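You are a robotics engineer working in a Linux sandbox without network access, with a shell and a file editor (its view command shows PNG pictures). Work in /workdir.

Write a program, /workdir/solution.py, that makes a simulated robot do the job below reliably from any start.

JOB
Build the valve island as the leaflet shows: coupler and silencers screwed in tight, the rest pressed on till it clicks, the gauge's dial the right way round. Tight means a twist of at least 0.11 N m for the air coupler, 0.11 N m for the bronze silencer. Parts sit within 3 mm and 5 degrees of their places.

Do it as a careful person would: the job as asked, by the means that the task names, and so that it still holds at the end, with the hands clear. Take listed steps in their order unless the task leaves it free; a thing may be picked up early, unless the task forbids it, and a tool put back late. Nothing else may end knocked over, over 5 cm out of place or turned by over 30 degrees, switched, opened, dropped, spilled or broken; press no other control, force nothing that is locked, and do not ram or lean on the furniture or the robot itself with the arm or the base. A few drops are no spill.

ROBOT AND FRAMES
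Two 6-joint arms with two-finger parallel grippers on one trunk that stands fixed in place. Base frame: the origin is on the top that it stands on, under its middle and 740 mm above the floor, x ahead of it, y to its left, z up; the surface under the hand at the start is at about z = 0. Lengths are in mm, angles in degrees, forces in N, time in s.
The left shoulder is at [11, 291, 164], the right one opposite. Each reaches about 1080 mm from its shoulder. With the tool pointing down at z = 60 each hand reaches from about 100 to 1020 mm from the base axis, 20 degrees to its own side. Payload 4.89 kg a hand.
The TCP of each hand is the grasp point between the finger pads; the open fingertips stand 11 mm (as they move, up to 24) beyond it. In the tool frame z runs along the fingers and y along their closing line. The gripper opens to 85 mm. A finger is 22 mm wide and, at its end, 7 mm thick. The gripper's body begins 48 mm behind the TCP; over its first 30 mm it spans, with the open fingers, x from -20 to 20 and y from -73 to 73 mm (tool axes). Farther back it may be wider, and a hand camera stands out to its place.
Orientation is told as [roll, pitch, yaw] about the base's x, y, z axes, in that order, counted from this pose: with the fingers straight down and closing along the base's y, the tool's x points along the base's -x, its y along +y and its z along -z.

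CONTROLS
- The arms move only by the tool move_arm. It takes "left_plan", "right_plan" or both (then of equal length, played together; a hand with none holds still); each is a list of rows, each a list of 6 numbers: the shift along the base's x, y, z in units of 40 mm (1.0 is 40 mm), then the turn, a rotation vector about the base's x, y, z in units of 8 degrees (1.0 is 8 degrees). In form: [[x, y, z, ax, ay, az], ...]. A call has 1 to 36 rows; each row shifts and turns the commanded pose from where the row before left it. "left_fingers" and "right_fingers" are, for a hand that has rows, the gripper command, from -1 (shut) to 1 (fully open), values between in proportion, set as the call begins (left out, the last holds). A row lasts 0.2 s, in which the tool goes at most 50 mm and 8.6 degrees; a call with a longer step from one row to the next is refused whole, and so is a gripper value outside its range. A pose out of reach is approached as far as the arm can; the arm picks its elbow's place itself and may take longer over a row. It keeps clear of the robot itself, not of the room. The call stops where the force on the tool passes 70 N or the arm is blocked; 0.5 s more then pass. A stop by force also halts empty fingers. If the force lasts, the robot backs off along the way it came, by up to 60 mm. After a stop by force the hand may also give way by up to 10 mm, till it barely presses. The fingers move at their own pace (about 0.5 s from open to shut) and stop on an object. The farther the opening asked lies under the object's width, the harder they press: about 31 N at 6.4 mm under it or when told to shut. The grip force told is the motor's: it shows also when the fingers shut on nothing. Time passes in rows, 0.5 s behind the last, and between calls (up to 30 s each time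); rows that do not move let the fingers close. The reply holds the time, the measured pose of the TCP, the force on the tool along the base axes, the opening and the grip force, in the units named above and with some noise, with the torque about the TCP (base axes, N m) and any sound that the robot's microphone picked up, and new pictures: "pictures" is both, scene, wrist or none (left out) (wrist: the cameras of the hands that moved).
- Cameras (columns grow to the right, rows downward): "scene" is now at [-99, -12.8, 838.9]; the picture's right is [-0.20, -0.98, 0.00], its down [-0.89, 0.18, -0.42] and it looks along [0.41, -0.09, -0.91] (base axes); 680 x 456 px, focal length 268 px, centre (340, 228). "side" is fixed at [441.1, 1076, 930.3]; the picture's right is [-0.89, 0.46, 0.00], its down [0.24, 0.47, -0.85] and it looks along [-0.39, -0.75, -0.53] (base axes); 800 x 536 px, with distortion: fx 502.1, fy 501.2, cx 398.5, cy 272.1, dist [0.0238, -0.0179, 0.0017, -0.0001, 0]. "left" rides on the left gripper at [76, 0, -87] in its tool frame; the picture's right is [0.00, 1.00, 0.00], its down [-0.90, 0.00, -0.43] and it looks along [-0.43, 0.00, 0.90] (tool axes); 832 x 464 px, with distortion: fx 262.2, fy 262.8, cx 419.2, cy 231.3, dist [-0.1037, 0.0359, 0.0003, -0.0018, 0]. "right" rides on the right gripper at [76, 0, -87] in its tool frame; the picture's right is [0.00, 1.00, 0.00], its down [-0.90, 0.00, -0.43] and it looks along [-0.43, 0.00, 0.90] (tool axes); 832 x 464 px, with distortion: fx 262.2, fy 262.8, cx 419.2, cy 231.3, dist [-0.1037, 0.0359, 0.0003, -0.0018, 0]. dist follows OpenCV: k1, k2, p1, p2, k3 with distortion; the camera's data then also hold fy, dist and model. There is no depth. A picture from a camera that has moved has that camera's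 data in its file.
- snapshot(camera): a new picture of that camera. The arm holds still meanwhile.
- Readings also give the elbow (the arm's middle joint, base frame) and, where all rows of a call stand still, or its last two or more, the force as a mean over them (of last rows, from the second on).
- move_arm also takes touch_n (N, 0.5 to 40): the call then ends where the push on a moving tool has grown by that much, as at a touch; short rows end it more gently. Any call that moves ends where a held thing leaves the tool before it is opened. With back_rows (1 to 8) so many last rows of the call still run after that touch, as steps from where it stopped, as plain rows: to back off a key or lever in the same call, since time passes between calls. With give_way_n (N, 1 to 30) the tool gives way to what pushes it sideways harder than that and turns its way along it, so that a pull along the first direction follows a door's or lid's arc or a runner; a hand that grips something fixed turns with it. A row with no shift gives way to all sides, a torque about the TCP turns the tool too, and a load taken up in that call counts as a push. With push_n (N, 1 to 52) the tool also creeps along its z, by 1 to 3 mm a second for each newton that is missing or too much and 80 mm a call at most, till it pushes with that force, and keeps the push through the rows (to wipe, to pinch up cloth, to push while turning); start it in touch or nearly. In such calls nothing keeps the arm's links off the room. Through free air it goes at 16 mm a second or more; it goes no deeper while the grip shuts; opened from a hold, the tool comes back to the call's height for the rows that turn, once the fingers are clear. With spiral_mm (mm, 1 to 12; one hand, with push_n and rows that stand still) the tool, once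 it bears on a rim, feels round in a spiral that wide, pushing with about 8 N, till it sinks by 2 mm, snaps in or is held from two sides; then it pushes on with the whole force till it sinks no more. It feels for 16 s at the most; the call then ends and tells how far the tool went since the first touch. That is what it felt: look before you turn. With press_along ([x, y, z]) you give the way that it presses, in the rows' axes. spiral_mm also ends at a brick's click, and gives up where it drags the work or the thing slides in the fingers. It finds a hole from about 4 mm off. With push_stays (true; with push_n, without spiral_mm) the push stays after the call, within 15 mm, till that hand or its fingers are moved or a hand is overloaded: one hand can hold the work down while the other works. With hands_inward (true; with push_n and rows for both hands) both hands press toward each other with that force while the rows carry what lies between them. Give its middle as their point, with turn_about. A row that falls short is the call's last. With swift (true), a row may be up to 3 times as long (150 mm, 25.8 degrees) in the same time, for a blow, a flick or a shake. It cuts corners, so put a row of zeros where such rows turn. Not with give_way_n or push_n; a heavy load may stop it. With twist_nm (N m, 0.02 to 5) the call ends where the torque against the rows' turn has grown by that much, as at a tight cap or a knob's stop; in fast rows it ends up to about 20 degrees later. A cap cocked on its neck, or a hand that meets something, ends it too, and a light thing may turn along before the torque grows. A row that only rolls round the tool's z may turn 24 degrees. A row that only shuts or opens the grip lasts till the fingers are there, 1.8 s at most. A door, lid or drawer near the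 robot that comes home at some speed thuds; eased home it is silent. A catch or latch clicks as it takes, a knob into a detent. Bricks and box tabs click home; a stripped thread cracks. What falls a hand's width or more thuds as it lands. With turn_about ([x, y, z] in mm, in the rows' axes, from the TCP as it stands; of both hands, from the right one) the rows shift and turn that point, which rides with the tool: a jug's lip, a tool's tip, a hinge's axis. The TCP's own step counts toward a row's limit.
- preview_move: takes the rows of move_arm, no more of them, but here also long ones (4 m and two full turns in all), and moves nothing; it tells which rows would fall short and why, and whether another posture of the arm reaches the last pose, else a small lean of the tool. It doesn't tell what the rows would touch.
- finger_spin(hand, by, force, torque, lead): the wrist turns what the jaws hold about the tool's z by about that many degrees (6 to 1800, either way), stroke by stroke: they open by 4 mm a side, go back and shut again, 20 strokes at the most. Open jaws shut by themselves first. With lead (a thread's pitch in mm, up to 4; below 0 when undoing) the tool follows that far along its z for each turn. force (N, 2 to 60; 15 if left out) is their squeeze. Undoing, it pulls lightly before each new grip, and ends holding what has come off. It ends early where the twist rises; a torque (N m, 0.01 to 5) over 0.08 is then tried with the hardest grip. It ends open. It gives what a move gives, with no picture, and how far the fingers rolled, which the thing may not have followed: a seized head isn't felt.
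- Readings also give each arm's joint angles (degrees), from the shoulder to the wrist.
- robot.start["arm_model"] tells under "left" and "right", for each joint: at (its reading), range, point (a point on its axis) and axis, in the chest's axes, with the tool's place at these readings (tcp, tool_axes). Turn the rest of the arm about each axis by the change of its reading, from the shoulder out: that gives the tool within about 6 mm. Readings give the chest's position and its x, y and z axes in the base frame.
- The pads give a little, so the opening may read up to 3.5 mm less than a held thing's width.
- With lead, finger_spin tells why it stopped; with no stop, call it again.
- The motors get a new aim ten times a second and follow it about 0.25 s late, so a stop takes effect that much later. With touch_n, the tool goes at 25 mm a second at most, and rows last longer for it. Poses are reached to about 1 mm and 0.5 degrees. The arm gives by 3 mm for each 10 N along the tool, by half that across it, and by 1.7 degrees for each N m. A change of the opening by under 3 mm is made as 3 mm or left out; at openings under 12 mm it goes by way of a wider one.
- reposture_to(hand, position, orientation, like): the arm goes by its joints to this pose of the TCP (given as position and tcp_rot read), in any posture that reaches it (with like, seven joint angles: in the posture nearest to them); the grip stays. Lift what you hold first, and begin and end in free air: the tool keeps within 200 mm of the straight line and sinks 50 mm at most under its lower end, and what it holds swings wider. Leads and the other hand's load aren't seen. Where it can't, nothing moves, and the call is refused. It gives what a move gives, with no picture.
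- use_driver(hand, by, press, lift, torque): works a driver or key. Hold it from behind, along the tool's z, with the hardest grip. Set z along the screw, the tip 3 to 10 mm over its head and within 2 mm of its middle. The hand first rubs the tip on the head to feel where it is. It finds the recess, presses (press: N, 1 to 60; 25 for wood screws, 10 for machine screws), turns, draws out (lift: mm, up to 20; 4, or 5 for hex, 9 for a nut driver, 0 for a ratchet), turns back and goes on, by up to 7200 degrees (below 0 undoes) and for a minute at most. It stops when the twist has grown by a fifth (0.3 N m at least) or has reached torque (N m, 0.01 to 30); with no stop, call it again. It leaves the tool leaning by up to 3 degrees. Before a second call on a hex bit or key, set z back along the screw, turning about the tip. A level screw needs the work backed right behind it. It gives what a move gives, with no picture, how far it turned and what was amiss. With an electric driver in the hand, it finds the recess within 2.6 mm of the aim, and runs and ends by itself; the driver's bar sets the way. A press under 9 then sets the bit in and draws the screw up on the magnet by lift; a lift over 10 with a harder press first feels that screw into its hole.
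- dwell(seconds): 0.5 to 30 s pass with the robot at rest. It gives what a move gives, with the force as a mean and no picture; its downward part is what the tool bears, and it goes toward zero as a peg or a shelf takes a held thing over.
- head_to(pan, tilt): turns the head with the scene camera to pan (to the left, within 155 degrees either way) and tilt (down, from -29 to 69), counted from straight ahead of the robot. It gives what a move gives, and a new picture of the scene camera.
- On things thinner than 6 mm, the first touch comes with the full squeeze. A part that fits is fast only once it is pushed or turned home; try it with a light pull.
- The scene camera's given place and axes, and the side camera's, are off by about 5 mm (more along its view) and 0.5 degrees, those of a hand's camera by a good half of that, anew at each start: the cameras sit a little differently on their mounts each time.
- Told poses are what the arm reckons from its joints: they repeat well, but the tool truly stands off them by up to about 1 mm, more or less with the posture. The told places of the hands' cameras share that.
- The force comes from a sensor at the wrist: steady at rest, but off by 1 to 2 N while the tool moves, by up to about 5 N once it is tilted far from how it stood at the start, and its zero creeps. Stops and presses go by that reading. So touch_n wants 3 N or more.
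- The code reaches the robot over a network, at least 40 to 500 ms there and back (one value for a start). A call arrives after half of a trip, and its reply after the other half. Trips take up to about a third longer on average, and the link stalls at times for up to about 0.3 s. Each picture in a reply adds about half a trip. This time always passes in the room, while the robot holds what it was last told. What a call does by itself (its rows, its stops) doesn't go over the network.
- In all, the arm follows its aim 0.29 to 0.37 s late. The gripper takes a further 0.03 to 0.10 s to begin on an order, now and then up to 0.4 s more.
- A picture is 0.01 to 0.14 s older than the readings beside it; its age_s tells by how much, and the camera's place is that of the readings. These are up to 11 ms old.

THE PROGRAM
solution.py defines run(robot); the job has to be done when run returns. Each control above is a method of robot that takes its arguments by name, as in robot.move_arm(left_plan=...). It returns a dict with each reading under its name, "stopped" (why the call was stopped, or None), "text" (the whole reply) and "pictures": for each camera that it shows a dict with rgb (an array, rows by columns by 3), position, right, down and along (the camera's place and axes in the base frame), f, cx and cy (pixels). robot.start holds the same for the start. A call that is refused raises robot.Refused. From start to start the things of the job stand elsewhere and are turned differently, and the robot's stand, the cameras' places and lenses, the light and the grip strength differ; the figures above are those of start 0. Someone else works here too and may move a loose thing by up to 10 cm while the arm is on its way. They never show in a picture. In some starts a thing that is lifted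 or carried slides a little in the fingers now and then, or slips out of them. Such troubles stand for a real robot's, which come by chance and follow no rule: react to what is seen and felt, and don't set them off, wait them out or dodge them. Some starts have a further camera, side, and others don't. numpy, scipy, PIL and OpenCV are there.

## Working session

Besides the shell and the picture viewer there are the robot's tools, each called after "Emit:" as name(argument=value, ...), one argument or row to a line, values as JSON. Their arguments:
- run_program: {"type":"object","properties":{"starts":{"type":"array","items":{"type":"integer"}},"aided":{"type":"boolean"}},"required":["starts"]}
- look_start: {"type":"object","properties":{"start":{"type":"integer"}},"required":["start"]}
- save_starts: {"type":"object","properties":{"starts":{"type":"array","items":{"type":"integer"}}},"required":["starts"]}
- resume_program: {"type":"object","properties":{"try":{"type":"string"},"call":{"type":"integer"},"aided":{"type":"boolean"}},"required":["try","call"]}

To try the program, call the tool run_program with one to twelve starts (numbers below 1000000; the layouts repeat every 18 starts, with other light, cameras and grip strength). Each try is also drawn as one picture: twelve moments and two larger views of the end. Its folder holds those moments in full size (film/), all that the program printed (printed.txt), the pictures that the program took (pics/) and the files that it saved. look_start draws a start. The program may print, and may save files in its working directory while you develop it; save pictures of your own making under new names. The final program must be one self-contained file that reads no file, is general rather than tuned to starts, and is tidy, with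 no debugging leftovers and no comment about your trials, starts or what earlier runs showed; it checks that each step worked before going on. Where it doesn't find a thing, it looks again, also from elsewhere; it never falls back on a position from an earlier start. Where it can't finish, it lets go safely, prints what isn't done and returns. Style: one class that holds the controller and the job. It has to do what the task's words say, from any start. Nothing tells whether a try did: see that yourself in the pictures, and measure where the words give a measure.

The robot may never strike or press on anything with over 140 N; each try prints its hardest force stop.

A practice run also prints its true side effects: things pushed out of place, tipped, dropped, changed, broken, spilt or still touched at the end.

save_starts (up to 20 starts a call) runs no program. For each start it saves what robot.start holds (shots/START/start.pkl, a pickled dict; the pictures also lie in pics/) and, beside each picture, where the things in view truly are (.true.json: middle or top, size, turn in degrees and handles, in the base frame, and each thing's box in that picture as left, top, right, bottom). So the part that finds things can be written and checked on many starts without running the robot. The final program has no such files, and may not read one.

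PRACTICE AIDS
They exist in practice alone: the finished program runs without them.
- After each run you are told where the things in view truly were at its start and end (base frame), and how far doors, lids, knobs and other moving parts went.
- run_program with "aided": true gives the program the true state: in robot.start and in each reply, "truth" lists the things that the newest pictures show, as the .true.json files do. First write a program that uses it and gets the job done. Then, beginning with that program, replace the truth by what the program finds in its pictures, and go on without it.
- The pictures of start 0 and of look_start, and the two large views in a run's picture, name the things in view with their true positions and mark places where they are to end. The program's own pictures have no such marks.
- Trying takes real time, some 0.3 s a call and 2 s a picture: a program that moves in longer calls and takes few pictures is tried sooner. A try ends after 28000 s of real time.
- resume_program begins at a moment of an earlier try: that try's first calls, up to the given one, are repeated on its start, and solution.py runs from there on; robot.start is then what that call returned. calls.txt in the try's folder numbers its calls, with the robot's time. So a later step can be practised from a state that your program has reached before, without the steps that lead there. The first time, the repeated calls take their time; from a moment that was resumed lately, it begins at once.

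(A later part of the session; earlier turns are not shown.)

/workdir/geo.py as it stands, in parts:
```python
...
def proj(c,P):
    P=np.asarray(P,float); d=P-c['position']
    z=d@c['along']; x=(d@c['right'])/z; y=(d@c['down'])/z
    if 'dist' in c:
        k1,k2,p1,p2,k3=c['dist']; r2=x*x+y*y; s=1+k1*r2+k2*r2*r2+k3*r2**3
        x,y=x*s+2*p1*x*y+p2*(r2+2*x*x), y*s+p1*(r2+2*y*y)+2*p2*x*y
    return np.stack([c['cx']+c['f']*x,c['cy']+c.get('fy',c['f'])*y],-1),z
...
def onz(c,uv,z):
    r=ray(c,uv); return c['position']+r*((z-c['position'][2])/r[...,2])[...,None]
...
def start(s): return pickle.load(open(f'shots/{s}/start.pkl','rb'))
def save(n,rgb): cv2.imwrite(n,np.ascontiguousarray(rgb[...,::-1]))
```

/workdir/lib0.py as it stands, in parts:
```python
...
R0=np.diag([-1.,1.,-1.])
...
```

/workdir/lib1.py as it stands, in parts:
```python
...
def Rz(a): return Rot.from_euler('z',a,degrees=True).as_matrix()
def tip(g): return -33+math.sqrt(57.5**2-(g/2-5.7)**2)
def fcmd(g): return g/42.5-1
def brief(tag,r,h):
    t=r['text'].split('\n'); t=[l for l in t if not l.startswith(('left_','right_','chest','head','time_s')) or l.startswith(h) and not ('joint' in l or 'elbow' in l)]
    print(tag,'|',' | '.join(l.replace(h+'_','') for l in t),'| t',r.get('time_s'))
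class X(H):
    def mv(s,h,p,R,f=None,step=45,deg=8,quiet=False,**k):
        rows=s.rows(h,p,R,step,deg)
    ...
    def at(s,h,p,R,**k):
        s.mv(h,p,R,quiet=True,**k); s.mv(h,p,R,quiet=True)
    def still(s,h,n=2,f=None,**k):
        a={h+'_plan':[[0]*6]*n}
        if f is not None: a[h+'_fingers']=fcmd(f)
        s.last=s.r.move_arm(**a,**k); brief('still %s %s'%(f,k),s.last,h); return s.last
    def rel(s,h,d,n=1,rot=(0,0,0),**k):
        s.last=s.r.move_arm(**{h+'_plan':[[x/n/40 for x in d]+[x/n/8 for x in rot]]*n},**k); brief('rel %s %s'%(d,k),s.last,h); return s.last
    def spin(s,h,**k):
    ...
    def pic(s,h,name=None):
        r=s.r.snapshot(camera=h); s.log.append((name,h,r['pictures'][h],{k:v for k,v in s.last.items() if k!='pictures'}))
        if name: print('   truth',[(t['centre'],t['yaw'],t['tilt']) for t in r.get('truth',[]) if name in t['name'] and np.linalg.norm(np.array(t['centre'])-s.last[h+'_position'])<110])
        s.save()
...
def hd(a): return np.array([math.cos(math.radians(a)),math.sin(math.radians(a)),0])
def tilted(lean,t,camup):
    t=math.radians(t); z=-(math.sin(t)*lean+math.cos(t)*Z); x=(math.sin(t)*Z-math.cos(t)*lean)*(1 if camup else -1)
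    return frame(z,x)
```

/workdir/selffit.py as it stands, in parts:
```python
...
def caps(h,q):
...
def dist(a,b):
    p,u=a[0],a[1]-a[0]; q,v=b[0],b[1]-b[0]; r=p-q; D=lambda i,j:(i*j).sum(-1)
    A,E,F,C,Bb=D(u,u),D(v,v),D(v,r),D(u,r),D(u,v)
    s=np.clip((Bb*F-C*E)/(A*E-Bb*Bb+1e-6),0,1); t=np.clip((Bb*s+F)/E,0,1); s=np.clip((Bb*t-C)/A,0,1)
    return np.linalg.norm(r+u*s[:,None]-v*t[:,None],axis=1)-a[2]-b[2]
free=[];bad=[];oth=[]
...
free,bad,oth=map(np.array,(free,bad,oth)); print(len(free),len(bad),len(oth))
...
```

```bash
cd /workdir; cat > selffit2.py <<'EOF'
from selffit import *
from scipy.optimize import minimize
Cf,Cb=caps('right',free[:,:6]),caps('right',bad[:,:6]); names=list(Cf)
Tb=Cb['body'][1]; near=np.hypot(Tb[:,0]-60,Tb[:,1]+420)<np.hypot(Tb[:,0],Tb[:,1])
print(near.sum(),(~near).sum())
# mast: occupancy of free capsules near origin
import cv2
def pts(C,nm):
    return np.concatenate([np.c_[C[n][0]*(1-t)+C[n][1]*t,np.full(len(C[n][0]),C[n][2])] for n in nm for t in np.linspace(0,1,8)])
P=pts(Cf,names[5:]); P=P[np.hypot(P[:,0],P[:,1])<250]
from scipy.spatial import cKDTree
for z in range(20,560,60):
    Q=P[abs(P[:,2]-z)<30]; 
    print('z',z)
    for y in (-80,-40,0,40):
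        print('   ',y,[int((np.hypot(Q[:,0]-x,Q[:,1]-y)-Q[:,3]).min()) if len(Q) else None for x in range(-120,121,30)])
EOF
python3 selffit2.py | head -50; python3 -c "
from geo import *
d=start(0); print(onz(d['pictures']['scene'],[327,319],0)); 
c=d['pictures']['side']; im=c['rgb'].copy()
for z in range(0,900,100):
    for x in (0,-100,-200):
        uv,_=proj(c,[x,0,z]); cv2.circle(im,tuple(int(a) for a in uv),2,(255,255,0) if x==0 else (255,0,0),-1)
save('v/a.png',im)"
```

```text
21600 550 384
322 228
z 20
    -80 [78, 51, 29, 9, 3, -10, -9, -15, -20]
    -40 [100, 78, 59, 43, 21, 0, -10, -10, -12]
    0 [100, 83, 74, 70, 48, 19, -10, -13, -15]
    40 [73, 50, 35, 35, 31, 4, -11, -14, -14]
z 80
    -80 [51, 21, -8, -11, -13, -12, -29, -25, -38]
    -40 [63, 40, 27, 17, 3, -16, -12, -19, -21]
    0 [57, 36, 29, 25, 19, -8, -22, -26, -35]
    40 [42, 12, -9, -6, -19, -21, -26, -28, -35]
z 140
    -80 [33, 15, -7, -17, -28, -38, -36, -37, -38]
    -40 [64, 36, 6, -18, -21, -32, -35, -39, -36]
    0 [76, 51, 30, 19, 3, -25, -35, -37, -38]
    40 [46, 26, 19, 16, -9, -29, -36, -38, -39]
z 200
    -80 [23, 4, -7, -28, -39, -37, -38, -39, -38]
    -40 [54, 32, 7, -9, -24, -38, -37, -39, -39]
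    0 [65, 43, 30, 14, -12, -38, -39, -38, -38]
    40 [50, 21, -6, -17, -20, -29, -37, -39, -39]
z 260
    -80 [4, -16, -23, -35, -39, -39, -39, -39, -38]
    -40 [27, 4, -8, -19, -32, -39, -39, -37, -38]
    0 [27, 34, 28, 4, -25, -37, -38, -39, -39]
    40 [-11, -4, 3, -12, -23, -37, -38, -38, -39]
z 320
    -80 [-9, -19, -30, -36, -39, -38, -38, -38, -39]
    -40 [26, 12, -4, -28, -39, -39, -38, -39, -39]
    0 [53, 41, 20, -9, -36, -38, -39, -39, -39]
    40 [19, 3, -4, -13, -33, -38, -39, -39, -39]
z 380
    -80 [-16, -11, -22, -37, -39, -38, -39, -39, -38]
    -40 [23, 8, -13, -35, -39, -39, -39, -38, -39]
    0 [56, 33, 8, -20, -38, -39, -39, -39, -38]
    40 [27, 19, -6, -23, -38, -38, -39, -38, -39]
z 440
    -80 [15, -8, -23, -33, -37, -39, -39, -39, -38]
    -40 [41, 13, -15, -38, -39, -38, -39, -39, -38]
    0 [53, 23, -5, -34, -38, -38, -38, -38, -38]
    40 [27, 13, -9, -30, -37, -39, -39, -39, -38]
z 500
    -80 [41, 21, -3, -28, -33, -36, -37, -36, -37]
    -40 [55, 25, -3, -30, -37, -36, -37, -36, -33]
    0 [63, 35, 9, -14, -25, -35, -33, -37, -39]
    40 [81, 57, 33, 16, -12, -30, -35, -36, -34]
[-0.29012524  6.17337053  0.        ]
```

View /workdir/v/a.png

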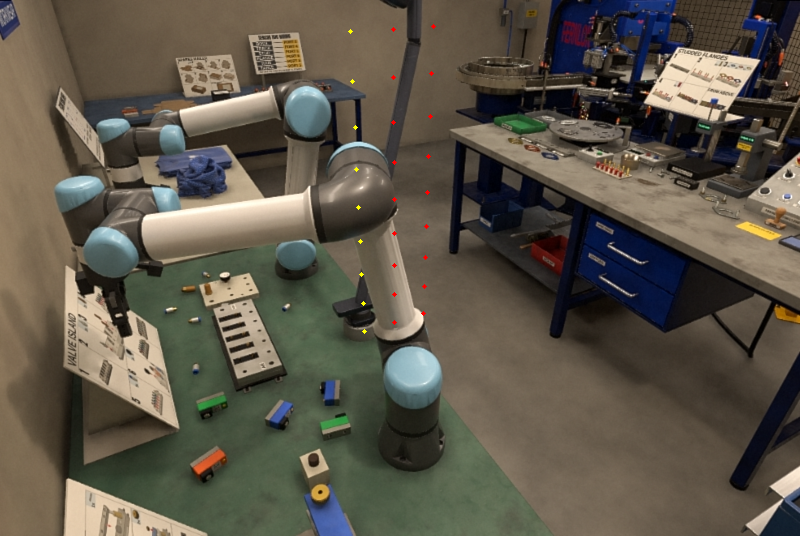

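```bash
cd /workdir; cat > selffit2.py <<'EOF'
from selffit import *
Cf,Cb=caps('right',free[:,:6]),caps('right',bad[:,:6]); names=list(Cf)
def mast(C):
    N=len(C['fa'][0]); t=lambda p:np.tile(p,(N,1))*1.
    M=[(t([0,0,0]),t([0,0,80]),70),(t([0,0,90]),t([-150,0,780]),45)]
    return np.min([dist(C[n],m) for n in names[3:] for m in M],0)
mf,mb=mast(Cf),mast(Cb)
okb=mb>15; okf=mf>15
print('bad not mast',okb.sum())
G={'base':['fa','w1','w2a','w2b','body','knu','fl','fr','cam'],'sh':['fa','w1','w2a','w2b','body','knu','fl','fr','cam'],'ua0':['fa','w1','w2a','w2b','body','knu','fl','fr','cam'],'ua':['w1','w2a','w2b','body','knu','fl','fr','cam'],'fa':['body','knu','fl','fr','cam']}
Df={(a,b):dist(Cf[a],Cf[b])[okf] for a in G for b in G[a]}; Db={(a,b):dist(Cb[a],Cb[b])[okb] for a in G for b in G[a]}
for a in G: print(a,[(b,int(np.sort(Df[a,b])[1])) for b in G[a]])
mn=lambda D:np.min(list(D.values()),0)
for m in (10,20,25,30,35,40,45,50,60): print(m,(mn(Db)>m).sum(),(mn(Df)<m).sum(),len(mn(Df)))
k=np.array(list(Db.values())).argmin(0); K=list(Db)
for i in np.argsort(-mn(Db))[:25]: print(K[k[i]],round(mn(Db)[i]),bad[okb][i,:6],Cb['body'][1][okb][i])
EOF
python3 selffit2.py
```

```text
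21600 550 384
bad not mast 314
base [('fa', 57), ('w1', 53), ('w2a', 96), ('w2b', 124), ('body', 66), ('knu', 53), ('fl', 21), ('fr', 33), ('cam', 59)]
sh [('fa', 37), ('w1', 35), ('w2a', 84), ('w2b', 96), ('body', 43), ('knu', 34), ('fl', 16), ('fr', 18), ('cam', 27)]
ua0 [('fa', 52), ('w1', 47), ('w2a', 37), ('w2b', 70), ('body', 35), ('knu', 17), ('fl', 10), ('fr', 5), ('cam', 12)]
ua [('w1', 46), ('w2a', 35), ('w2b', 33), ('body', 47), ('knu', 37), ('fl', 26), ('fr', 26), ('cam', 24)]
fa [('body', 38), ('knu', 40), ('fl', 59), ('fr', 58), ('cam', -8)]
10 239 72 20297
20 125 233 20297
25 86 386 20297
30 57 570 20297
35 25 780 20297
40 7 1066 20297
45 1 1383 20297
50 0 1837 20297
60 0 2944 20297
('ua', 'w2b') 49 [-10.8  52.6 154.9 252.   55.7  73.3] [ 408.5 -265.8   58.2]
('fa', 'body') 44 [ -37.6   29.3  128.6  148.2  147.9 -101.3] [ 414.9 -681.5   77.6]
('fa', 'knu') 44 [ 40.6  40.7 101.2 130.  146.3  67.3] [508.2 -20.8  77. ]
('fa', 'knu') 42 [ 44.7  -7.3 145.1 120.1 149.3  78.8] [ 255.2 -216.3  193.3]
('sh', 'w1') 41 [ 36.5  41.3 159.5 241.8  58.6 141.9] [175.3 -72.7  87.8]
('ua0', 'knu') 41 [ -4.3 -30.9 155.9 102.5  84.3 150.1] [ 210.  -282.3  130.5]
('fa', 'body') 41 [-66.8  13.9 146.6 147.  151.1  88.5] [ 188.7 -706.   114.4]
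('fa', 'knu') 40 [ 53.7  17.  121.4 163.  147.5  54.8] [352.6  -4.2 246.9]
('fa', 'knu') 40 [-54.  -16.  138.8  97.8 147.9  47.6] [ 226.6 -632.9  247.2]
('fa', 'knu') 40 [  57.9   24.2  144.1  177.7  148.1 -133.3] [ 246.1 -105.5  107.8]
('ua0', 'w2a') 39 [-71.   10.4 159.5 200.5  44.4  55.2] [ 378.5 -610.3  158.1]
('fa', 'knu') 39 [-27.8  32.  136.5 184.7 148.1  49.9] [ 437.1 -608.2   93.3]
('ua', 'w2a') 39 [  36.8   13.1  159.5  128.8  144.2 -118.2] [ 178.6 -312.7   57.9]
('fa', 'knu') 39 [ -21.2   31.   137.   187.   150.4 -104.1] [ 452.5 -565.9  108.7]
('sh', 'w1') 38 [-37.8 -19.1 159.3 143.6  91.6  88. ] [ 313.9 -452.8  123.9]
('fa', 'knu') 38 [ 45.5  35.7 130.4 176.  148.7  51.5] [372.4 -90.7  70.7]
('ua0', 'w2a') 38 [ -9.3  20.  159.8 206.1 127.6 157.4] [ 351.2 -423.1  111.2]
('fa', 'knu') 37 [  64.8  -36.2  137.2   86.2  148.7 -123.3] [ 142.3 -225.5  332.9]
('ua', 'w2a') 37 [ -70.6    3.4  159.8  193.5   48.  -174.6] [ 372.3 -606.8  169. ]
('ua', 'w2a') 37 [-129.8   -1.5  159.6  146.5   39.7   64.3] [ 112.9 -742.8  113.1]
('ua0', 'knu') 37 [-150.2  -38.2  157.8  103.7   81.1 -155.5] [  21.3 -622.8  137.3]
('sh', 'w1') 36 [-126.2  -15.5  159.7  138.    44.4  -26.9] [ 132.3 -725.9  142.6]
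('base', 'fl') 35 [ 94.5  -5.2 147.6  92.7 102.7 -29. ] [ -53.8 -272.6  107.6]
('ua', 'w2a') 35 [ -41.1  -11.5  159.9  150.3  145.2 -132.3] [ 237.3 -556.9  166. ]
('sh', 'w1') 35 [-12.9 -17.7 159.8 165.9 125.5  25.5] [ 316.2 -429.   190.5]
```

```bash
cd /workdir; python3 - <<'EOF'
s=open('lib1.py').read()
a=s.index("def brief"); b=s.index("class X")
s=s[:a]+'''def brief(tag,r,h):
    k=lambda n:r.get(h+'_'+n)
    ex={a:b for a,b in r.items() if a not in('text','pictures','truth','stopped','time_s') and not a.startswith(('left_','right_','chest','head')) and 'joints allow' not in a and not a.startswith('stopped in')}
    print(tag[:60],'|',k('position'),k('tcp_rot'),'F',k('wrist_force'),'Tz',k('wrist_torque')[2],'gap',k('finger_gap'),(r['stopped'] or '')[:90],str(ex)[:200] if ex else '','t',r.get('time_s'))
'''+s[b:]
s=s.replace("brief('rel %s %s'%(d,k)","brief('rel %s %s'%(np.round(d,1),k)")
open('lib1.py','w').write(s)
EOF
cat > ex1.py <<'EOF'
def run(robot):
    s=X(robot)
    s.mv('left',[400,480,400],R0,quiet=True); s.mv('left',[200,760,450],Rz(60)@R0,quiet=True)
    h='right'
    # fitting
    a=hd(79); c=np.array([452,-46,0.])
    R=tilted(a,35,False); tp=c+a*(-17+14)+Z*7.6; p=tp-R[:,2]*tip(16)
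    s.mv(h,[400,-100,250],R0,quiet=True); s.mv(h,p+Z*150,R,f=32,quiet=True); s.at(h,p-R[:,2]*40,R); s.at(h,p,R); s.pic(h,'fitting')
    s.still(h,3,f=0); s.mv(h,p+Z*100,R); s.pic(h,'fitting')
    l=hd(80); 
    for k,err in enumerate((0,3,-3,6)):
        R=tilted(l,55+err,True); tp=np.array([440,-150,14]); p=tp-R[:,2]*tip(16)
        if k==0: s.mv(h,p+Z*100,R,quiet=True)
        s.at(h,p+Z*6,R); s.rel(h,[0,0,-10],10,touch_n=3); s.pic(h,'fitting')
        s.still(h,3,f=32); s.still(h,3); s.pic(h,'fitting')
        if k<3: s.still(h,3,f=0); s.rel(h,[0,0,10],2)
    s.rel(h,list(-R[:,2]*50),2); s.mv(h,[440,-150,150],R0,quiet=True)
    # valve
    w=hd(130.7); u=hd(40.7); c=np.array([297,220,0.])
    R=tilted(w,35,False); tp=c-w*15+Z*10; p=tp-R[:,2]*tip(64)
    s.mv(h,[350,100,250],R0,f=85,quiet=True); s.mv(h,p+Z*150,R,quiet=True)
    s.at(h,p-R[:,2]*50,R); s.at(h,p,R); s.pic(h,'valve')
    s.still(h,3,f=0); s.mv(h,p+Z*70,R); s.pic(h,'valve')
    w2=hd(-90); R=tilted(w2,55,True); R=Rz(180)@R
    R=tilted(hd(130.7+180),55,True); tp=np.array([297,220,10.5]); p=tp-R[:,2]*tip(64)
    s.mv(h,p+Z*90,R); s.pic(h,'valve'); s.at(h,p+Z*5,R); s.rel(h,[0,0,-12],8,touch_n=3); s.pic(h,'valve')
    s.still(h,3,f=85); s.rel(h,list(-R[:,2]*50),2); s.mv(h,[297,220,150],R,quiet=True)
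    s.mv(h,[297,220,150],Rz(40)@R0,f=45,quiet=True)
    t=[t for t in robot.snapshot(camera=h)['truth'] if 'blue sol' in t['name'] and t['tilt']<10][0]; print(t)
    R=Rz(t['yaw']+90)@R0
    s.at(h,t['centre'][:2]+[100],R); s.at(h,t['centre'][:2]+[14+24],R); s.pic(h,'valve'); s.still(h,3,f=0); s.rel(h,[0,0,90],3); s.pic(h,'valve')
    R=R0; s.at(h,[330,-40,130],R); s.at(h,[330,-40,36+38+14],R); s.pic(h,'valve')
    s.rel(h,[0,0,-20],10,touch_n=4); s.pic(h,'valve')
    for n in (8,14,20,26,32):
        s.still(h,5,push_n=n)
        if 'heard' in s.last: break
    s.pic(h,'valve'); s.rel(h,[0,0,n*0.3],2); s.rel(h,[0,0,2],2)
    s.still(h,3,f=36); s.rel(h,[0,0,70],3); s.pic(h,'valve')
    # fitting at (424,-262), stem away from robot
    a=hd(173); c=np.array([424,-262,0.]); s.mv(h,[424,-262,200],R0,f=32,quiet=True)
    R=tilted(a,20,False); tp=c+a*(-17+14)+Z*5; p=tp-R[:,2]*tip(16)
    s.at(h,p-R[:,2]*40,R); s.at(h,p,R); s.pic(h,'fitting'); s.still(h,3,f=0); s.mv(h,p+Z*100,R); s.pic(h,'fitting')
    R=tilted(hd(-5),70,True); R=tilted(hd(75),70,True); tp=np.array([200,-120,14]); p=tp-R[:,2]*tip(16)
    s.mv(h,[330,-150,170],R0,quiet=True); s.mv(h,[330,-150,170],Rz(60)@R0,quiet=True); s.mv(h,p+Z*120,R); s.at(h,p+Z*6,R); s.rel(h,[0,0,-10],10,touch_n=3); s.pic(h,'fitting')
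    s.still(h,3,f=32); s.still(h,3); s.pic(h,'fitting'); s.rel(h,list(-R[:,2]*40+Z*10),2); s.rel(h,[0,0,100],3); s.mv(h,[260,-120,150],R0,quiet=True)
    T=[t for t in robot.snapshot(camera=h)['truth'] if 'fitting' in t['name'] and t['tilt']<10]; print(T); t=T[0]; R=R0
    s.at(h,t['centre'][:2]+[150],R); s.at(h,t['centre'][:2]+[15+24],R); s.pic(h,'fitting'); s.still(h,3,f=0); s.rel(h,[0,0,100],3); s.pic(h,'fitting')
    s.at(h,[271,-40,140],R); s.at(h,[271,-40,36+39+4],R); s.pic(h,'fitting')
    s.rel(h,[0,0,-20],10,touch_n=4); s.pic(h,'fitting')
    for n in (8,12,16,20,26,32):
        s.still(h,5,push_n=n)
        if 'heard' in s.last: break
    s.pic(h,'fitting'); s.rel(h,[0,0,n*0.3],2); s.rel(h,[0,0,2],2)
    s.still(h,3,f=30); s.rel(h,[0,0,70],3); s.pic(h,'fitting')
EOF
cat lib0.py lib1.py ex1.py > solution.py
```

```text
(no output)
```

Emit:
run_program(
  starts=[0],
  aided=true,
)

```text
start 0: the program crashed; ended at 124 s after 70 calls; force stops 1, the hardest at 93 N; side effects: none; picture: runs/008_start0/film.png
truly, at the start (base frame, mm): air coupler middle [323.0, -284.0, 11.0], turned -114.0 degrees; bronze silencer middle [362.0, -370.0, 34.0], turned 90.0 degrees; bronze silencer middle [416.0, -442.0, 10.0], turned -100.0 degrees; orange solenoid valve middle [469.0, 284.0, 12.0], turned 149.0 degrees; blue solenoid valve middle [173.0, 204.0, 12.0], turned -28.0 degrees; green solenoid valve middle [198.0, 305.0, 12.0], turned -121.0 degrees; blue solenoid valve middle [297.0, 220.0, 12.0], turned 127.0 degrees; green solenoid valve middle [436.0, 116.0, 12.0], turned 88.0 degrees; push-in fitting middle [452.0, -46.0, 8.0], turned -101.0 degrees; push-in fitting middle [424.0, -262.0, 8.0], turned -7.0 degrees; push-in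 fitting middle [480.0, -349.0, 8.0], turned -180.0 degrees; push-in fitting middle [160.0, -204.0, 8.0], turned -142.0 degrees; push-in fitting middle [349.0, -506.0, 8.0], turned 113.0 degrees; pressure gauge middle [300.0, -417.0, 28.0], turned -90.0 degrees; leaflet middle [618.0, -62.0, 133.0], turned -88.0 degrees
truly, at the end (base frame, mm): air coupler middle [323.0, -284.0, 11.0], turned -114.0 degrees; bronze silencer middle [362.0, -370.0, 34.0], turned 90.0 degrees; bronze silencer middle [416.0, -442.0, 10.0], turned -100.0 degrees; orange solenoid valve middle [469.0, 284.0, 12.0], turned 149.0 degrees; blue solenoid valve middle [173.0, 204.0, 12.0], turned -28.0 degrees; green solenoid valve middle [198.0, 305.0, 12.0], turned -121.0 degrees; blue solenoid valve middle [283.0, 209.0, 12.0], turned 128.0 degrees; green solenoid valve middle [436.0, 116.0, 12.0], turned 88.0 degrees; push-in fitting middle [476.0, -59.0, 8.0], turned -43.0 degrees; push-in fitting middle [424.0, -262.0, 8.0], turned -7.0 degrees; push-in fitting middle [480.0, -349.0, 8.0], turned -180.0 degrees; push-in fitting middle [160.0, -204.0, 8.0], turned -142.0 degrees; push-in fitting middle [349.0, -506.0, 8.0], turned 113.0 degrees; pressure gauge middle [300.0, -417.0, 28.0], turned -90.0 degrees; burnt punch middle [280.0, 405.0, 35.0], turned 90.0 degrees; thumb nut middle [310.0, 552.0, 151.0], turned -90.0 degrees
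-26.7, -135.7] F [0.1, 1.2, 1.9] Tz 0.0 gap 0.0   t 69.1
rel [ 0  0 10] {} | [456.8, -59.0, 125.4] [23.8, -26.7, -135.7] F [0.6, 1.1, 1.4] Tz -0.05 gap 0.0   t 70.7
rel [  0   0 -10] {'touch_n': 3} | [457.9, -60.0, 115.2] [23.9, -26.0, -136.3] F [0.6, 1.2, 1.8] Tz -0.03 gap 0.0   t 76.7
   truth [([476.0, -59.0, 8.0], -43.0, 90)]
still 32 {} | [457.9, -60.0, 115.3] [23.9, -26.0, -136.3] F [0.7, 1.3, 1.6] Tz -0.03 gap 32.0   t 79.4
still None {} | [457.9, -60.0, 115.3] [23.9, -26.0, -136.3] F [0.6, 1.1, 1.8] Tz -0.03 gap 32.0   t 81.2
   truth [([476.0, -59.0, 8.0], -43.0, 90)]
rel [ 7.6 43.1 24.2] {} | [462.7, -39.9, 126.7] [23.4, -26.3, -135.2] F [-0.2, 1.5, 1.8] Tz 0.02 gap 32.0  {'right hand out of reach, approached as far as the arm can': 'row 2 (row 2: joint 6 at its end (1 is at the shoulder); short by 26.0 mm and 1.0 degrees)'} t 83.6
   truth []
still 0 {} | [313.0, 185.0, 119.9] [-3.4, -26.0, -34.7] F [1.8, 0.4, -0.4] Tz -0.07 gap 0.0   t 102.0
mv | [313.0, 185.0, 119.9] [-3.4, -26.0, -34.7] F [1.6, 0.8, -0.3] Tz -0.06 gap 0.0  {'right hand out of reach, approached as far as the arm can': 'row 1 (row 1: the arm would meet the other arm; short by 21.0 mm and 8.0 degrees)'} t 103.4
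   truth []
mv | [306.7, 209.2, 110.5] [-0.2, 55.1, -49.6] F [-2.6, -2.1, -0.1] Tz -0.41 gap 0.0   t 107.6
   truth [([297.0, 220.0, 12.0], 127.0, 90)]
rel [  0   0 -12] {'touch_n': 3} | [308.3, 211.2, 45.5] [1.3, 57.5, -48.1] F [-3.2, -1.8, 2.6] Tz -0.46 gap 0.0 stopped in row 3 (right hand): the force on the tool changed by as much as was asked; the  {'stops so far': '1, the hardest at 93 N'} t 112.8
   truth [([298.0, 223.0, 12.0], 132.0, 90)]
still 85 {} | [308.1, 211.1, 45.0] [1.3, 57.5, -48.1] F [-3.4, -1.6, 0.0] Tz -0.46 gap 85.3  {'stops so far': '1, the hardest at 93 N'} t 116.0
rel [ 26.7 -31.1  28.7] {} | [334.3, 179.8, 74.0] [1.4, 57.5, -48.0] F [-3.1, -1.8, -0.3] Tz -0.45 gap 85.3  {'stops so far': '1, the hardest at 93 N'} t 117.6
Traceback (most recent call last):
  File "solution.py", line 107, in run
    t=[t for t in robot.snapshot(camera=h)['truth'] if 'blue sol' in t['name'] and t['tilt']<10][0]; print(t)
      ~~~~~~~~~~~~~~~~~~~~~~~~~~~~~~~~~~~~~~~~~~~~~~~~~~~~~~~~~~~~~~~~~~~~~~~~~~~~~~~~~~~~~~~~~~^^^
IndexError: list index out of range
```

```bash
cd /workdir; cat $(ls -d runs/* | tail -1)/printed.txt | cut -c1-260
```

```text
   truth [([452.0, -46.0, 8.0], -101.0, 90)]
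still 0 {} | [453.5, -35.0, 27.8] [0.5, -35.0, -101.1] F [-0.3, 1.1, 1.7] Tz 0.07 gap 16.1   t 21.1
mv | [454.4, -35.6, 127.3] [0.0, -34.9, -101.2] F [0.5, 1.0, 0.3] Tz -0.02 gap 16.1   t 22.9
   truth [([453.0, -47.0, 108.0], 175.0, 90)]
rel [  0   0 -10] {'touch_n': 3} | [454.5, -55.4, 116.6] [23.8, -27.6, -135.4] F [0.3, 1.2, 1.6] Tz 0.01 gap 16.1   t 31.8
   truth [([456.0, -68.0, 97.0], 160.0, 85)]
still 32 {} | [454.5, -55.3, 116.6] [23.8, -27.6, -135.4] F [0.2, 1.2, 1.8] Tz 0.01 gap 31.7   t 34.9
still None {} | [454.5, -55.3, 116.6] [23.8, -27.6, -135.4] F [0.1, 1.2, 2.0] Tz 0.01 gap 31.7   t 36.7
   truth []
still 0 {} | [454.5, -55.3, 116.6] [23.8, -27.6, -135.4] F [0.4, 1.1, 1.9] Tz 0.01 gap 0.0   t 39.5
rel [ 0  0 10] {} | [454.6, -55.2, 126.8] [23.8, -27.6, -135.4] F [0.1, 0.9, 2.0] Tz -0.01 gap 0.0   t 41.1
rel [  0   0 -10] {'touch_n': 3} | [455.4, -57.0, 116.0] [23.6, -27.4, -135.7] F [0.3, 1.4, 1.6] Tz -0.02 gap 0.0   t 47.1
   truth [([476.0, -59.0, 8.0], -43.0, 90)]
still 32 {} | [455.3, -56.9, 115.9] [24.1, -27.1, -135.9] F [0.1, 1.2, 1.8] Tz 0.0 gap 32.0   t 49.9
still None {} | [455.3, -56.9, 115.9] [24.1, -27.1, -135.9] F [0.2, 1.1, 1.7] Tz -0.01 gap 32.0   t 51.6
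   truth [([476.0, -59.0, 8.0], -43.0, 90)]
still 0 {} | [455.3, -56.9, 115.9] [24.1, -27.1, -135.9] F [0.1, 1.0, 1.9] Tz 0.0 gap 0.0   t 54.4
rel [ 0  0 10] {} | [455.4, -56.9, 126.0] [24.1, -27.1, -135.9] F [0.0, 1.1, 0.6] Tz 0.0 gap 0.0   t 56.0
rel [  0   0 -10] {'touch_n': 3} | [456.7, -58.8, 115.7] [23.8, -26.7, -135.7] F [0.2, 1.1, 1.6] Tz 0.0 gap 0.0   t 61.9
   truth [([476.0, -59.0, 8.0], -43.0, 90)]
still 32 {} | [456.6, -58.9, 115.8] [23.8, -26.7, -135.7] F [-0.2, 1.3, 1.9] Tz 0.03 gap 32.0   t 64.6
still None {} | [456.6, -58.9, 115.8] [23.8, -26.7, -135.7] F [0.2, 1.2, 1.6] Tz 0.0 gap 32.0   t 66.4
   truth [([476.0, -59.0, 8.0], -43.0, 90)]
still 0 {} | [456.7, -58.9, 115.8] [23.8, -26.7, -135.7] F [0.1, 1.2, 1.9] Tz 0.0 gap 0.0   t 69.1
rel [ 0  0 10] {} | [456.8, -59.0, 125.4] [23.8, -26.7, -135.7] F [0.6, 1.1, 1.4] Tz -0.05 gap 0.0   t 70.7
rel [  0   0 -10] {'touch_n': 3} | [457.9, -60.0, 115.2] [23.9, -26.0, -136.3] F [0.6, 1.2, 1.8] Tz -0.03 gap 0.0   t 76.7
   truth [([476.0, -59.0, 8.0], -43.0, 90)]
still 32 {} | [457.9, -60.0, 115.3] [23.9, -26.0, -136.3] F [0.7, 1.3, 1.6] Tz -0.03 gap 32.0   t 79.4
still None {} | [457.9, -60.0, 115.3] [23.9, -26.0, -136.3] F [0.6, 1.1, 1.8] Tz -0.03 gap 32.0   t 81.2
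   truth [([476.0, -59.0, 8.0], -43.0, 90)]
rel [ 7.6 43.1 24.2] {} | [462.7, -39.9, 126.7] [23.4, -26.3, -135.2] F [-0.2, 1.5, 1.8] Tz 0.02 gap 32.0  {'right hand out of reach, approached as far as the arm can': 'row 2 (row 2: joint 6 at its end (1 is at the shoulder); short by 26.0 mm and 1.0 degrees)
   truth []
still 0 {} | [313.0, 185.0, 119.9] [-3.4, -26.0, -34.7] F [1.8, 0.4, -0.4] Tz -0.07 gap 0.0   t 102.0
mv | [313.0, 185.0, 119.9] [-3.4, -26.0, -34.7] F [1.6, 0.8, -0.3] Tz -0.06 gap 0.0  {'right hand out of reach, approached as far as the arm can': 'row 1 (row 1: the arm would meet the other arm; short by 21.0 mm and 8.0 degrees)'} t 103.4
   truth []
mv | [306.7, 209.2, 110.5] [-0.2, 55.1, -49.6] F [-2.6, -2.1, -0.1] Tz -0.41 gap 0.0   t 107.6
   truth [([297.0, 220.0, 12.0], 127.0, 90)]
rel [  0   0 -12] {'touch_n': 3} | [308.3, 211.2, 45.5] [1.3, 57.5, -48.1] F [-3.2, -1.8, 2.6] Tz -0.46 gap 0.0 stopped in row 3 (right hand): the force on the tool changed by as much as was asked; the  {'stops so far': '1, the hardest at 93 N'} t 112.8
   truth [([298.0, 223.0, 12.0], 132.0, 90)]
still 85 {} | [308.1, 211.1, 45.0] [1.3, 57.5, -48.1] F [-3.4, -1.6, 0.0] Tz -0.46 gap 85.3  {'stops so far': '1, the hardest at 93 N'} t 116.0
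rel [ 26.7 -31.1  28.7] {} | [334.3, 179.8, 74.0] [1.4, 57.5, -48.0] F [-3.1, -1.8, -0.3] Tz -0.45 gap 85.3  {'stops so far': '1, the hardest at 93 N'} t 117.6
Traceback (most recent call last):
  File "solution.py", line 107, in run
    t=[t for t in robot.snapshot(camera=h)['truth'] if 'blue sol' in t['name'] and t['tilt']<10][0]; print(t)
      ~~~~~~~~~~~~~~~~~~~~~~~~~~~~~~~~~~~~~~~~~~~~~~~~~~~~~~~~~~~~~~~~~~~~~~~~~~~~~~~~~~~~~~~~~~^^^
IndexError: list index out of range
```

```bash
cd /workdir && ls -la && cat lib0.py lib1.py kin0.py
```

```text
total 22712
drwxr-xr-x  7 agent agent     4096 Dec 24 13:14 .
drwxr-xr-x 22 root  root      4096 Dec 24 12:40 ..
-rw-r--r--  1 agent agent     2710 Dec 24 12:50 ba0.py
-rw-r--r--  1 agent agent 23172438 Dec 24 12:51 cams3.pkl
-rw-r--r--  1 agent agent     3612 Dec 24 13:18 ex1.py
-rw-r--r--  1 agent agent     1491 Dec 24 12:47 geo.py
-rw-r--r--  1 agent agent     1193 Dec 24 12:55 kin0.py
-rw-r--r--  1 agent agent     2009 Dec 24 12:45 lib0.py
-rw-r--r--  1 agent agent     2380 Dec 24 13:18 lib1.py
-rw-r--r--  1 agent agent      829 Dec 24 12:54 m2.py
-rw-r--r--  1 agent agent     1260 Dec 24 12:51 meas.py
drwxr-xr-x  2 agent agent     4096 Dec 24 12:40 pics
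drwxr-xr-x 14 agent agent     4096 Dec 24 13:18 runs
-rw-r--r--  1 agent agent     2993 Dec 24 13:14 selffit.py
-rw-r--r--  1 agent agent     1116 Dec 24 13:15 selffit2.py
-rw-r--r--  1 agent agent      465 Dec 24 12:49 sheet.py
drwxr-xr-x 20 agent agent     4096 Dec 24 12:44 shots
-rw-r--r--  1 agent agent     8001 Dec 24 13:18 solution.py
drwxr-xr-x  3 agent agent     4096 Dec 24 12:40 start0
drwxr-xr-x  2 agent agent     4096 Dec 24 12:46 v
import numpy as np, cv2, pickle, math
from scipy.spatial.transform import Rotation as Rot
R0=np.diag([-1.,1.,-1.])
def rpy2R(rpy): return Rot.from_euler('xyz',rpy,degrees=True).as_matrix()@R0
def R2rpy(R): return Rot.from_matrix(R@R0.T).as_euler('xyz',degrees=True)
def unit(v): v=np.array(v,float); return v/np.linalg.norm(v)
def frame(z,x):
    z=unit(z); x=np.array(x,float); x=unit(x-z*(x@z)); return np.column_stack([x,np.cross(z,x),z])
CAMP=np.array([76.,0,-87]); CAMA=unit([-0.43,0,0.903])
class H:
    def __init__(s,robot):
        s.r=robot; s.last=robot.start; s.n=0; s.log=[]
    def pose(s,h): return np.array(s.last[h+'_position'],float), rpy2R(s.last[h+'_tcp_rot'])
    def rows(s,h,p,R,step=45,deg=8):
        p0,R0_=s.pose(h); d=np.array(p)-p0; rv=Rot.from_matrix(R@R0_.T).as_rotvec(degrees=True)
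        n=max(1,int(math.ceil(max(np.linalg.norm(d)/step,np.linalg.norm(rv)/deg))))
        return [list(d/n/40)+list(rv/n/8)]*n
    def go(s,h,p,R,f=None,step=45,deg=8,**k):
        rows=s.rows(h,p,R,step,deg)
        while rows:
            a={h+'_plan':rows[:36]}; rows=rows[36:]
            if f is not None: a[h+'_fingers']=f
            s.last=s.r.move_arm(**a,**k)
            if s.last['stopped']: break
        pp,RR=s.pose(h)
        print('go',h,np.round(p,1),'->',pp,s.last[h+'_tcp_rot'],'stop',s.last['stopped'],'J',s.last[h+'_joint angles'],'F',s.last[h+'_wrist_force'],'gap',s.last[h+'_finger_gap'],'t',s.last['time_s'])
        return s.last
    def snap(s,c,name=None):
        r=s.r.snapshot(camera=c)
        p=r['pictures'][c]
        s.log.append((name,c,p,{k:v for k,v in r.items() if k!='pictures'}))
        return p
    def look(s,h,campos,target,side,**k):
        al=unit(np.array(target,float)-campos)
        # camera frame: along, 'side' = where the tool x roughly points
        Fw=frame(al,side); Ft=frame(CAMA,[1,0,0]); R=Fw@Ft.T
        s.go(h,np.array(campos)-R@CAMP,R,**k)
        return s.snap(h)
    def save(s,n='log.pkl'): pickle.dump(s.log,open(n,'wb'))
np.set_printoptions(suppress=True,precision=2)
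def Rz(a): return Rot.from_euler('z',a,degrees=True).as_matrix()
def tip(g): return -33+math.sqrt(57.5**2-(g/2-5.7)**2)
def fcmd(g): return g/42.5-1
def brief(tag,r,h):
    k=lambda n:r.get(h+'_'+n)
    ex={a:b for a,b in r.items() if a not in('text','pictures','truth','stopped','time_s') and not a.startswith(('left_','right_','chest','head')) and 'joints allow' not in a and not a.startswith('stopped in')}
    print(tag[:60],'|',k('position'),k('tcp_rot'),'F',k('wrist_force'),'Tz',k('wrist_torque')[2],'gap',k('finger_gap'),(r['stopped'] or '')[:90],str(ex)[:200] if ex else '','t',r.get('time_s'))
class X(H):
    def mv(s,h,p,R,f=None,step=45,deg=8,quiet=False,**k):
        rows=s.rows(h,p,R,step,deg)
        while rows:
            a={h+'_plan':rows[:36]}; rows=rows[36:]
            if f is not None: a[h+'_fingers']=fcmd(f)
            s.last=s.r.move_arm(**a,**k)
            if s.last['stopped']: break
        if not quiet: brief('mv',s.last,h)
        return s.last
    def at(s,h,p,R,**k):
        s.mv(h,p,R,quiet=True,**k); s.mv(h,p,R,quiet=True)
    def still(s,h,n=2,f=None,**k):
        a={h+'_plan':[[0]*6]*n}
        if f is not None: a[h+'_fingers']=fcmd(f)
        s.last=s.r.move_arm(**a,**k); brief('still %s %s'%(f,k),s.last,h); return s.last
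    def rel(s,h,d,n=1,rot=(0,0,0),**k):
        s.last=s.r.move_arm(**{h+'_plan':[[x/n/40 for x in d]+[x/n/8 for x in rot]]*n},**k); brief('rel %s %s'%(np.round(d,1),k),s.last,h); return s.last
    def spin(s,h,**k):
        s.last=s.r.finger_spin(hand=h,**k); brief('spin %s'%k,s.last,h); return s.last
    def tr(s,name):
        print('   truth',[(t['centre'],t['yaw'],t['tilt']) for t in s.last.get('truth',[]) if name in t['name']])
    def pic(s,h,name=None):
        r=s.r.snapshot(camera=h); s.log.append((name,h,r['pictures'][h],{k:v for k,v in s.last.items() if k!='pictures'}))
        if name: print('   truth',[(t['centre'],t['yaw'],t['tilt']) for t in r.get('truth',[]) if name in t['name'] and np.linalg.norm(np.array(t['centre'])-s.last[h+'_position'])<110])
        s.save()
Z=np.array([0,0,1.])
def hd(a): return np.array([math.cos(math.radians(a)),math.sin(math.radians(a)),0])
def tilted(lean,t,camup):
    t=math.radians(t); z=-(math.sin(t)*lean+math.cos(t)*Z); x=(math.sin(t)*Z-math.cos(t)*lean)*(1 if camup else -1)
    return frame(z,x)
SIDE={'left':-1.0,'right':1.0}
def fk(h,q):
    m=SIDE[h]; q=np.radians(q); Z=np.array([0,0,1.])
    e=np.array([np.cos(q[0]),m*np.sin(q[0]),0]); n=np.array([-np.sin(q[0]),m*np.cos(q[0]),0])
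    B=np.array([60,-420*m,164.])
    d=lambda a:np.sin(a)*e+np.cos(a)*Z
    b=q[1]+q[2]-q[3]; z1=d(b); e1=d(b+np.pi/2)
    W=B+134*n+425*d(q[1])+392*d(q[1]+q[2])+100*e1
    z=np.cos(q[4])*n-np.sin(q[4])*z1; y0=np.sin(q[4])*n+np.cos(q[4])*z1
    x=-np.cos(q[5])*e1+np.sin(q[5])*y0
    return W+242*z,np.column_stack([x,np.cross(z,x),z])
def ik(h,p,R):
    m=SIDE[h]; M=np.array([1,m,1]); z=R[:,2]*M; x=R[:,0]*M; W=np.array(p)*M-242*z-[60,-420,164]
    r=np.hypot(W[0],W[1])
    if r<135: return None
    q1=np.arctan2(W[1],W[0])-np.arcsin(134/r); e=np.array([np.cos(q1),np.sin(q1),0]); n=np.array([-e[1],e[0],0])
    q5=np.arccos(z@n); b=np.arctan2(-z@e,-z[2]); z1=np.sin(b)*e+[0,0,np.cos(b)]; e1=np.cos(b)*e-[0,0,np.sin(b)]
    V=W-100*e1; u,v=V@e,V[2]; c=(u*u+v*v-425**2-392**2)/(2*425*392)
    if abs(c)>1: return None
    q3=np.arccos(c); q2=np.arctan2(u,v)-np.arctan2(392*np.sin(q3),425+392*c)
    q6=np.arctan2(x@(np.sin(q5)*n+np.cos(q5)*z1),-x@e1)
    return np.degrees([q1,q2,q3,q2+q3-b,q5,q6])
```

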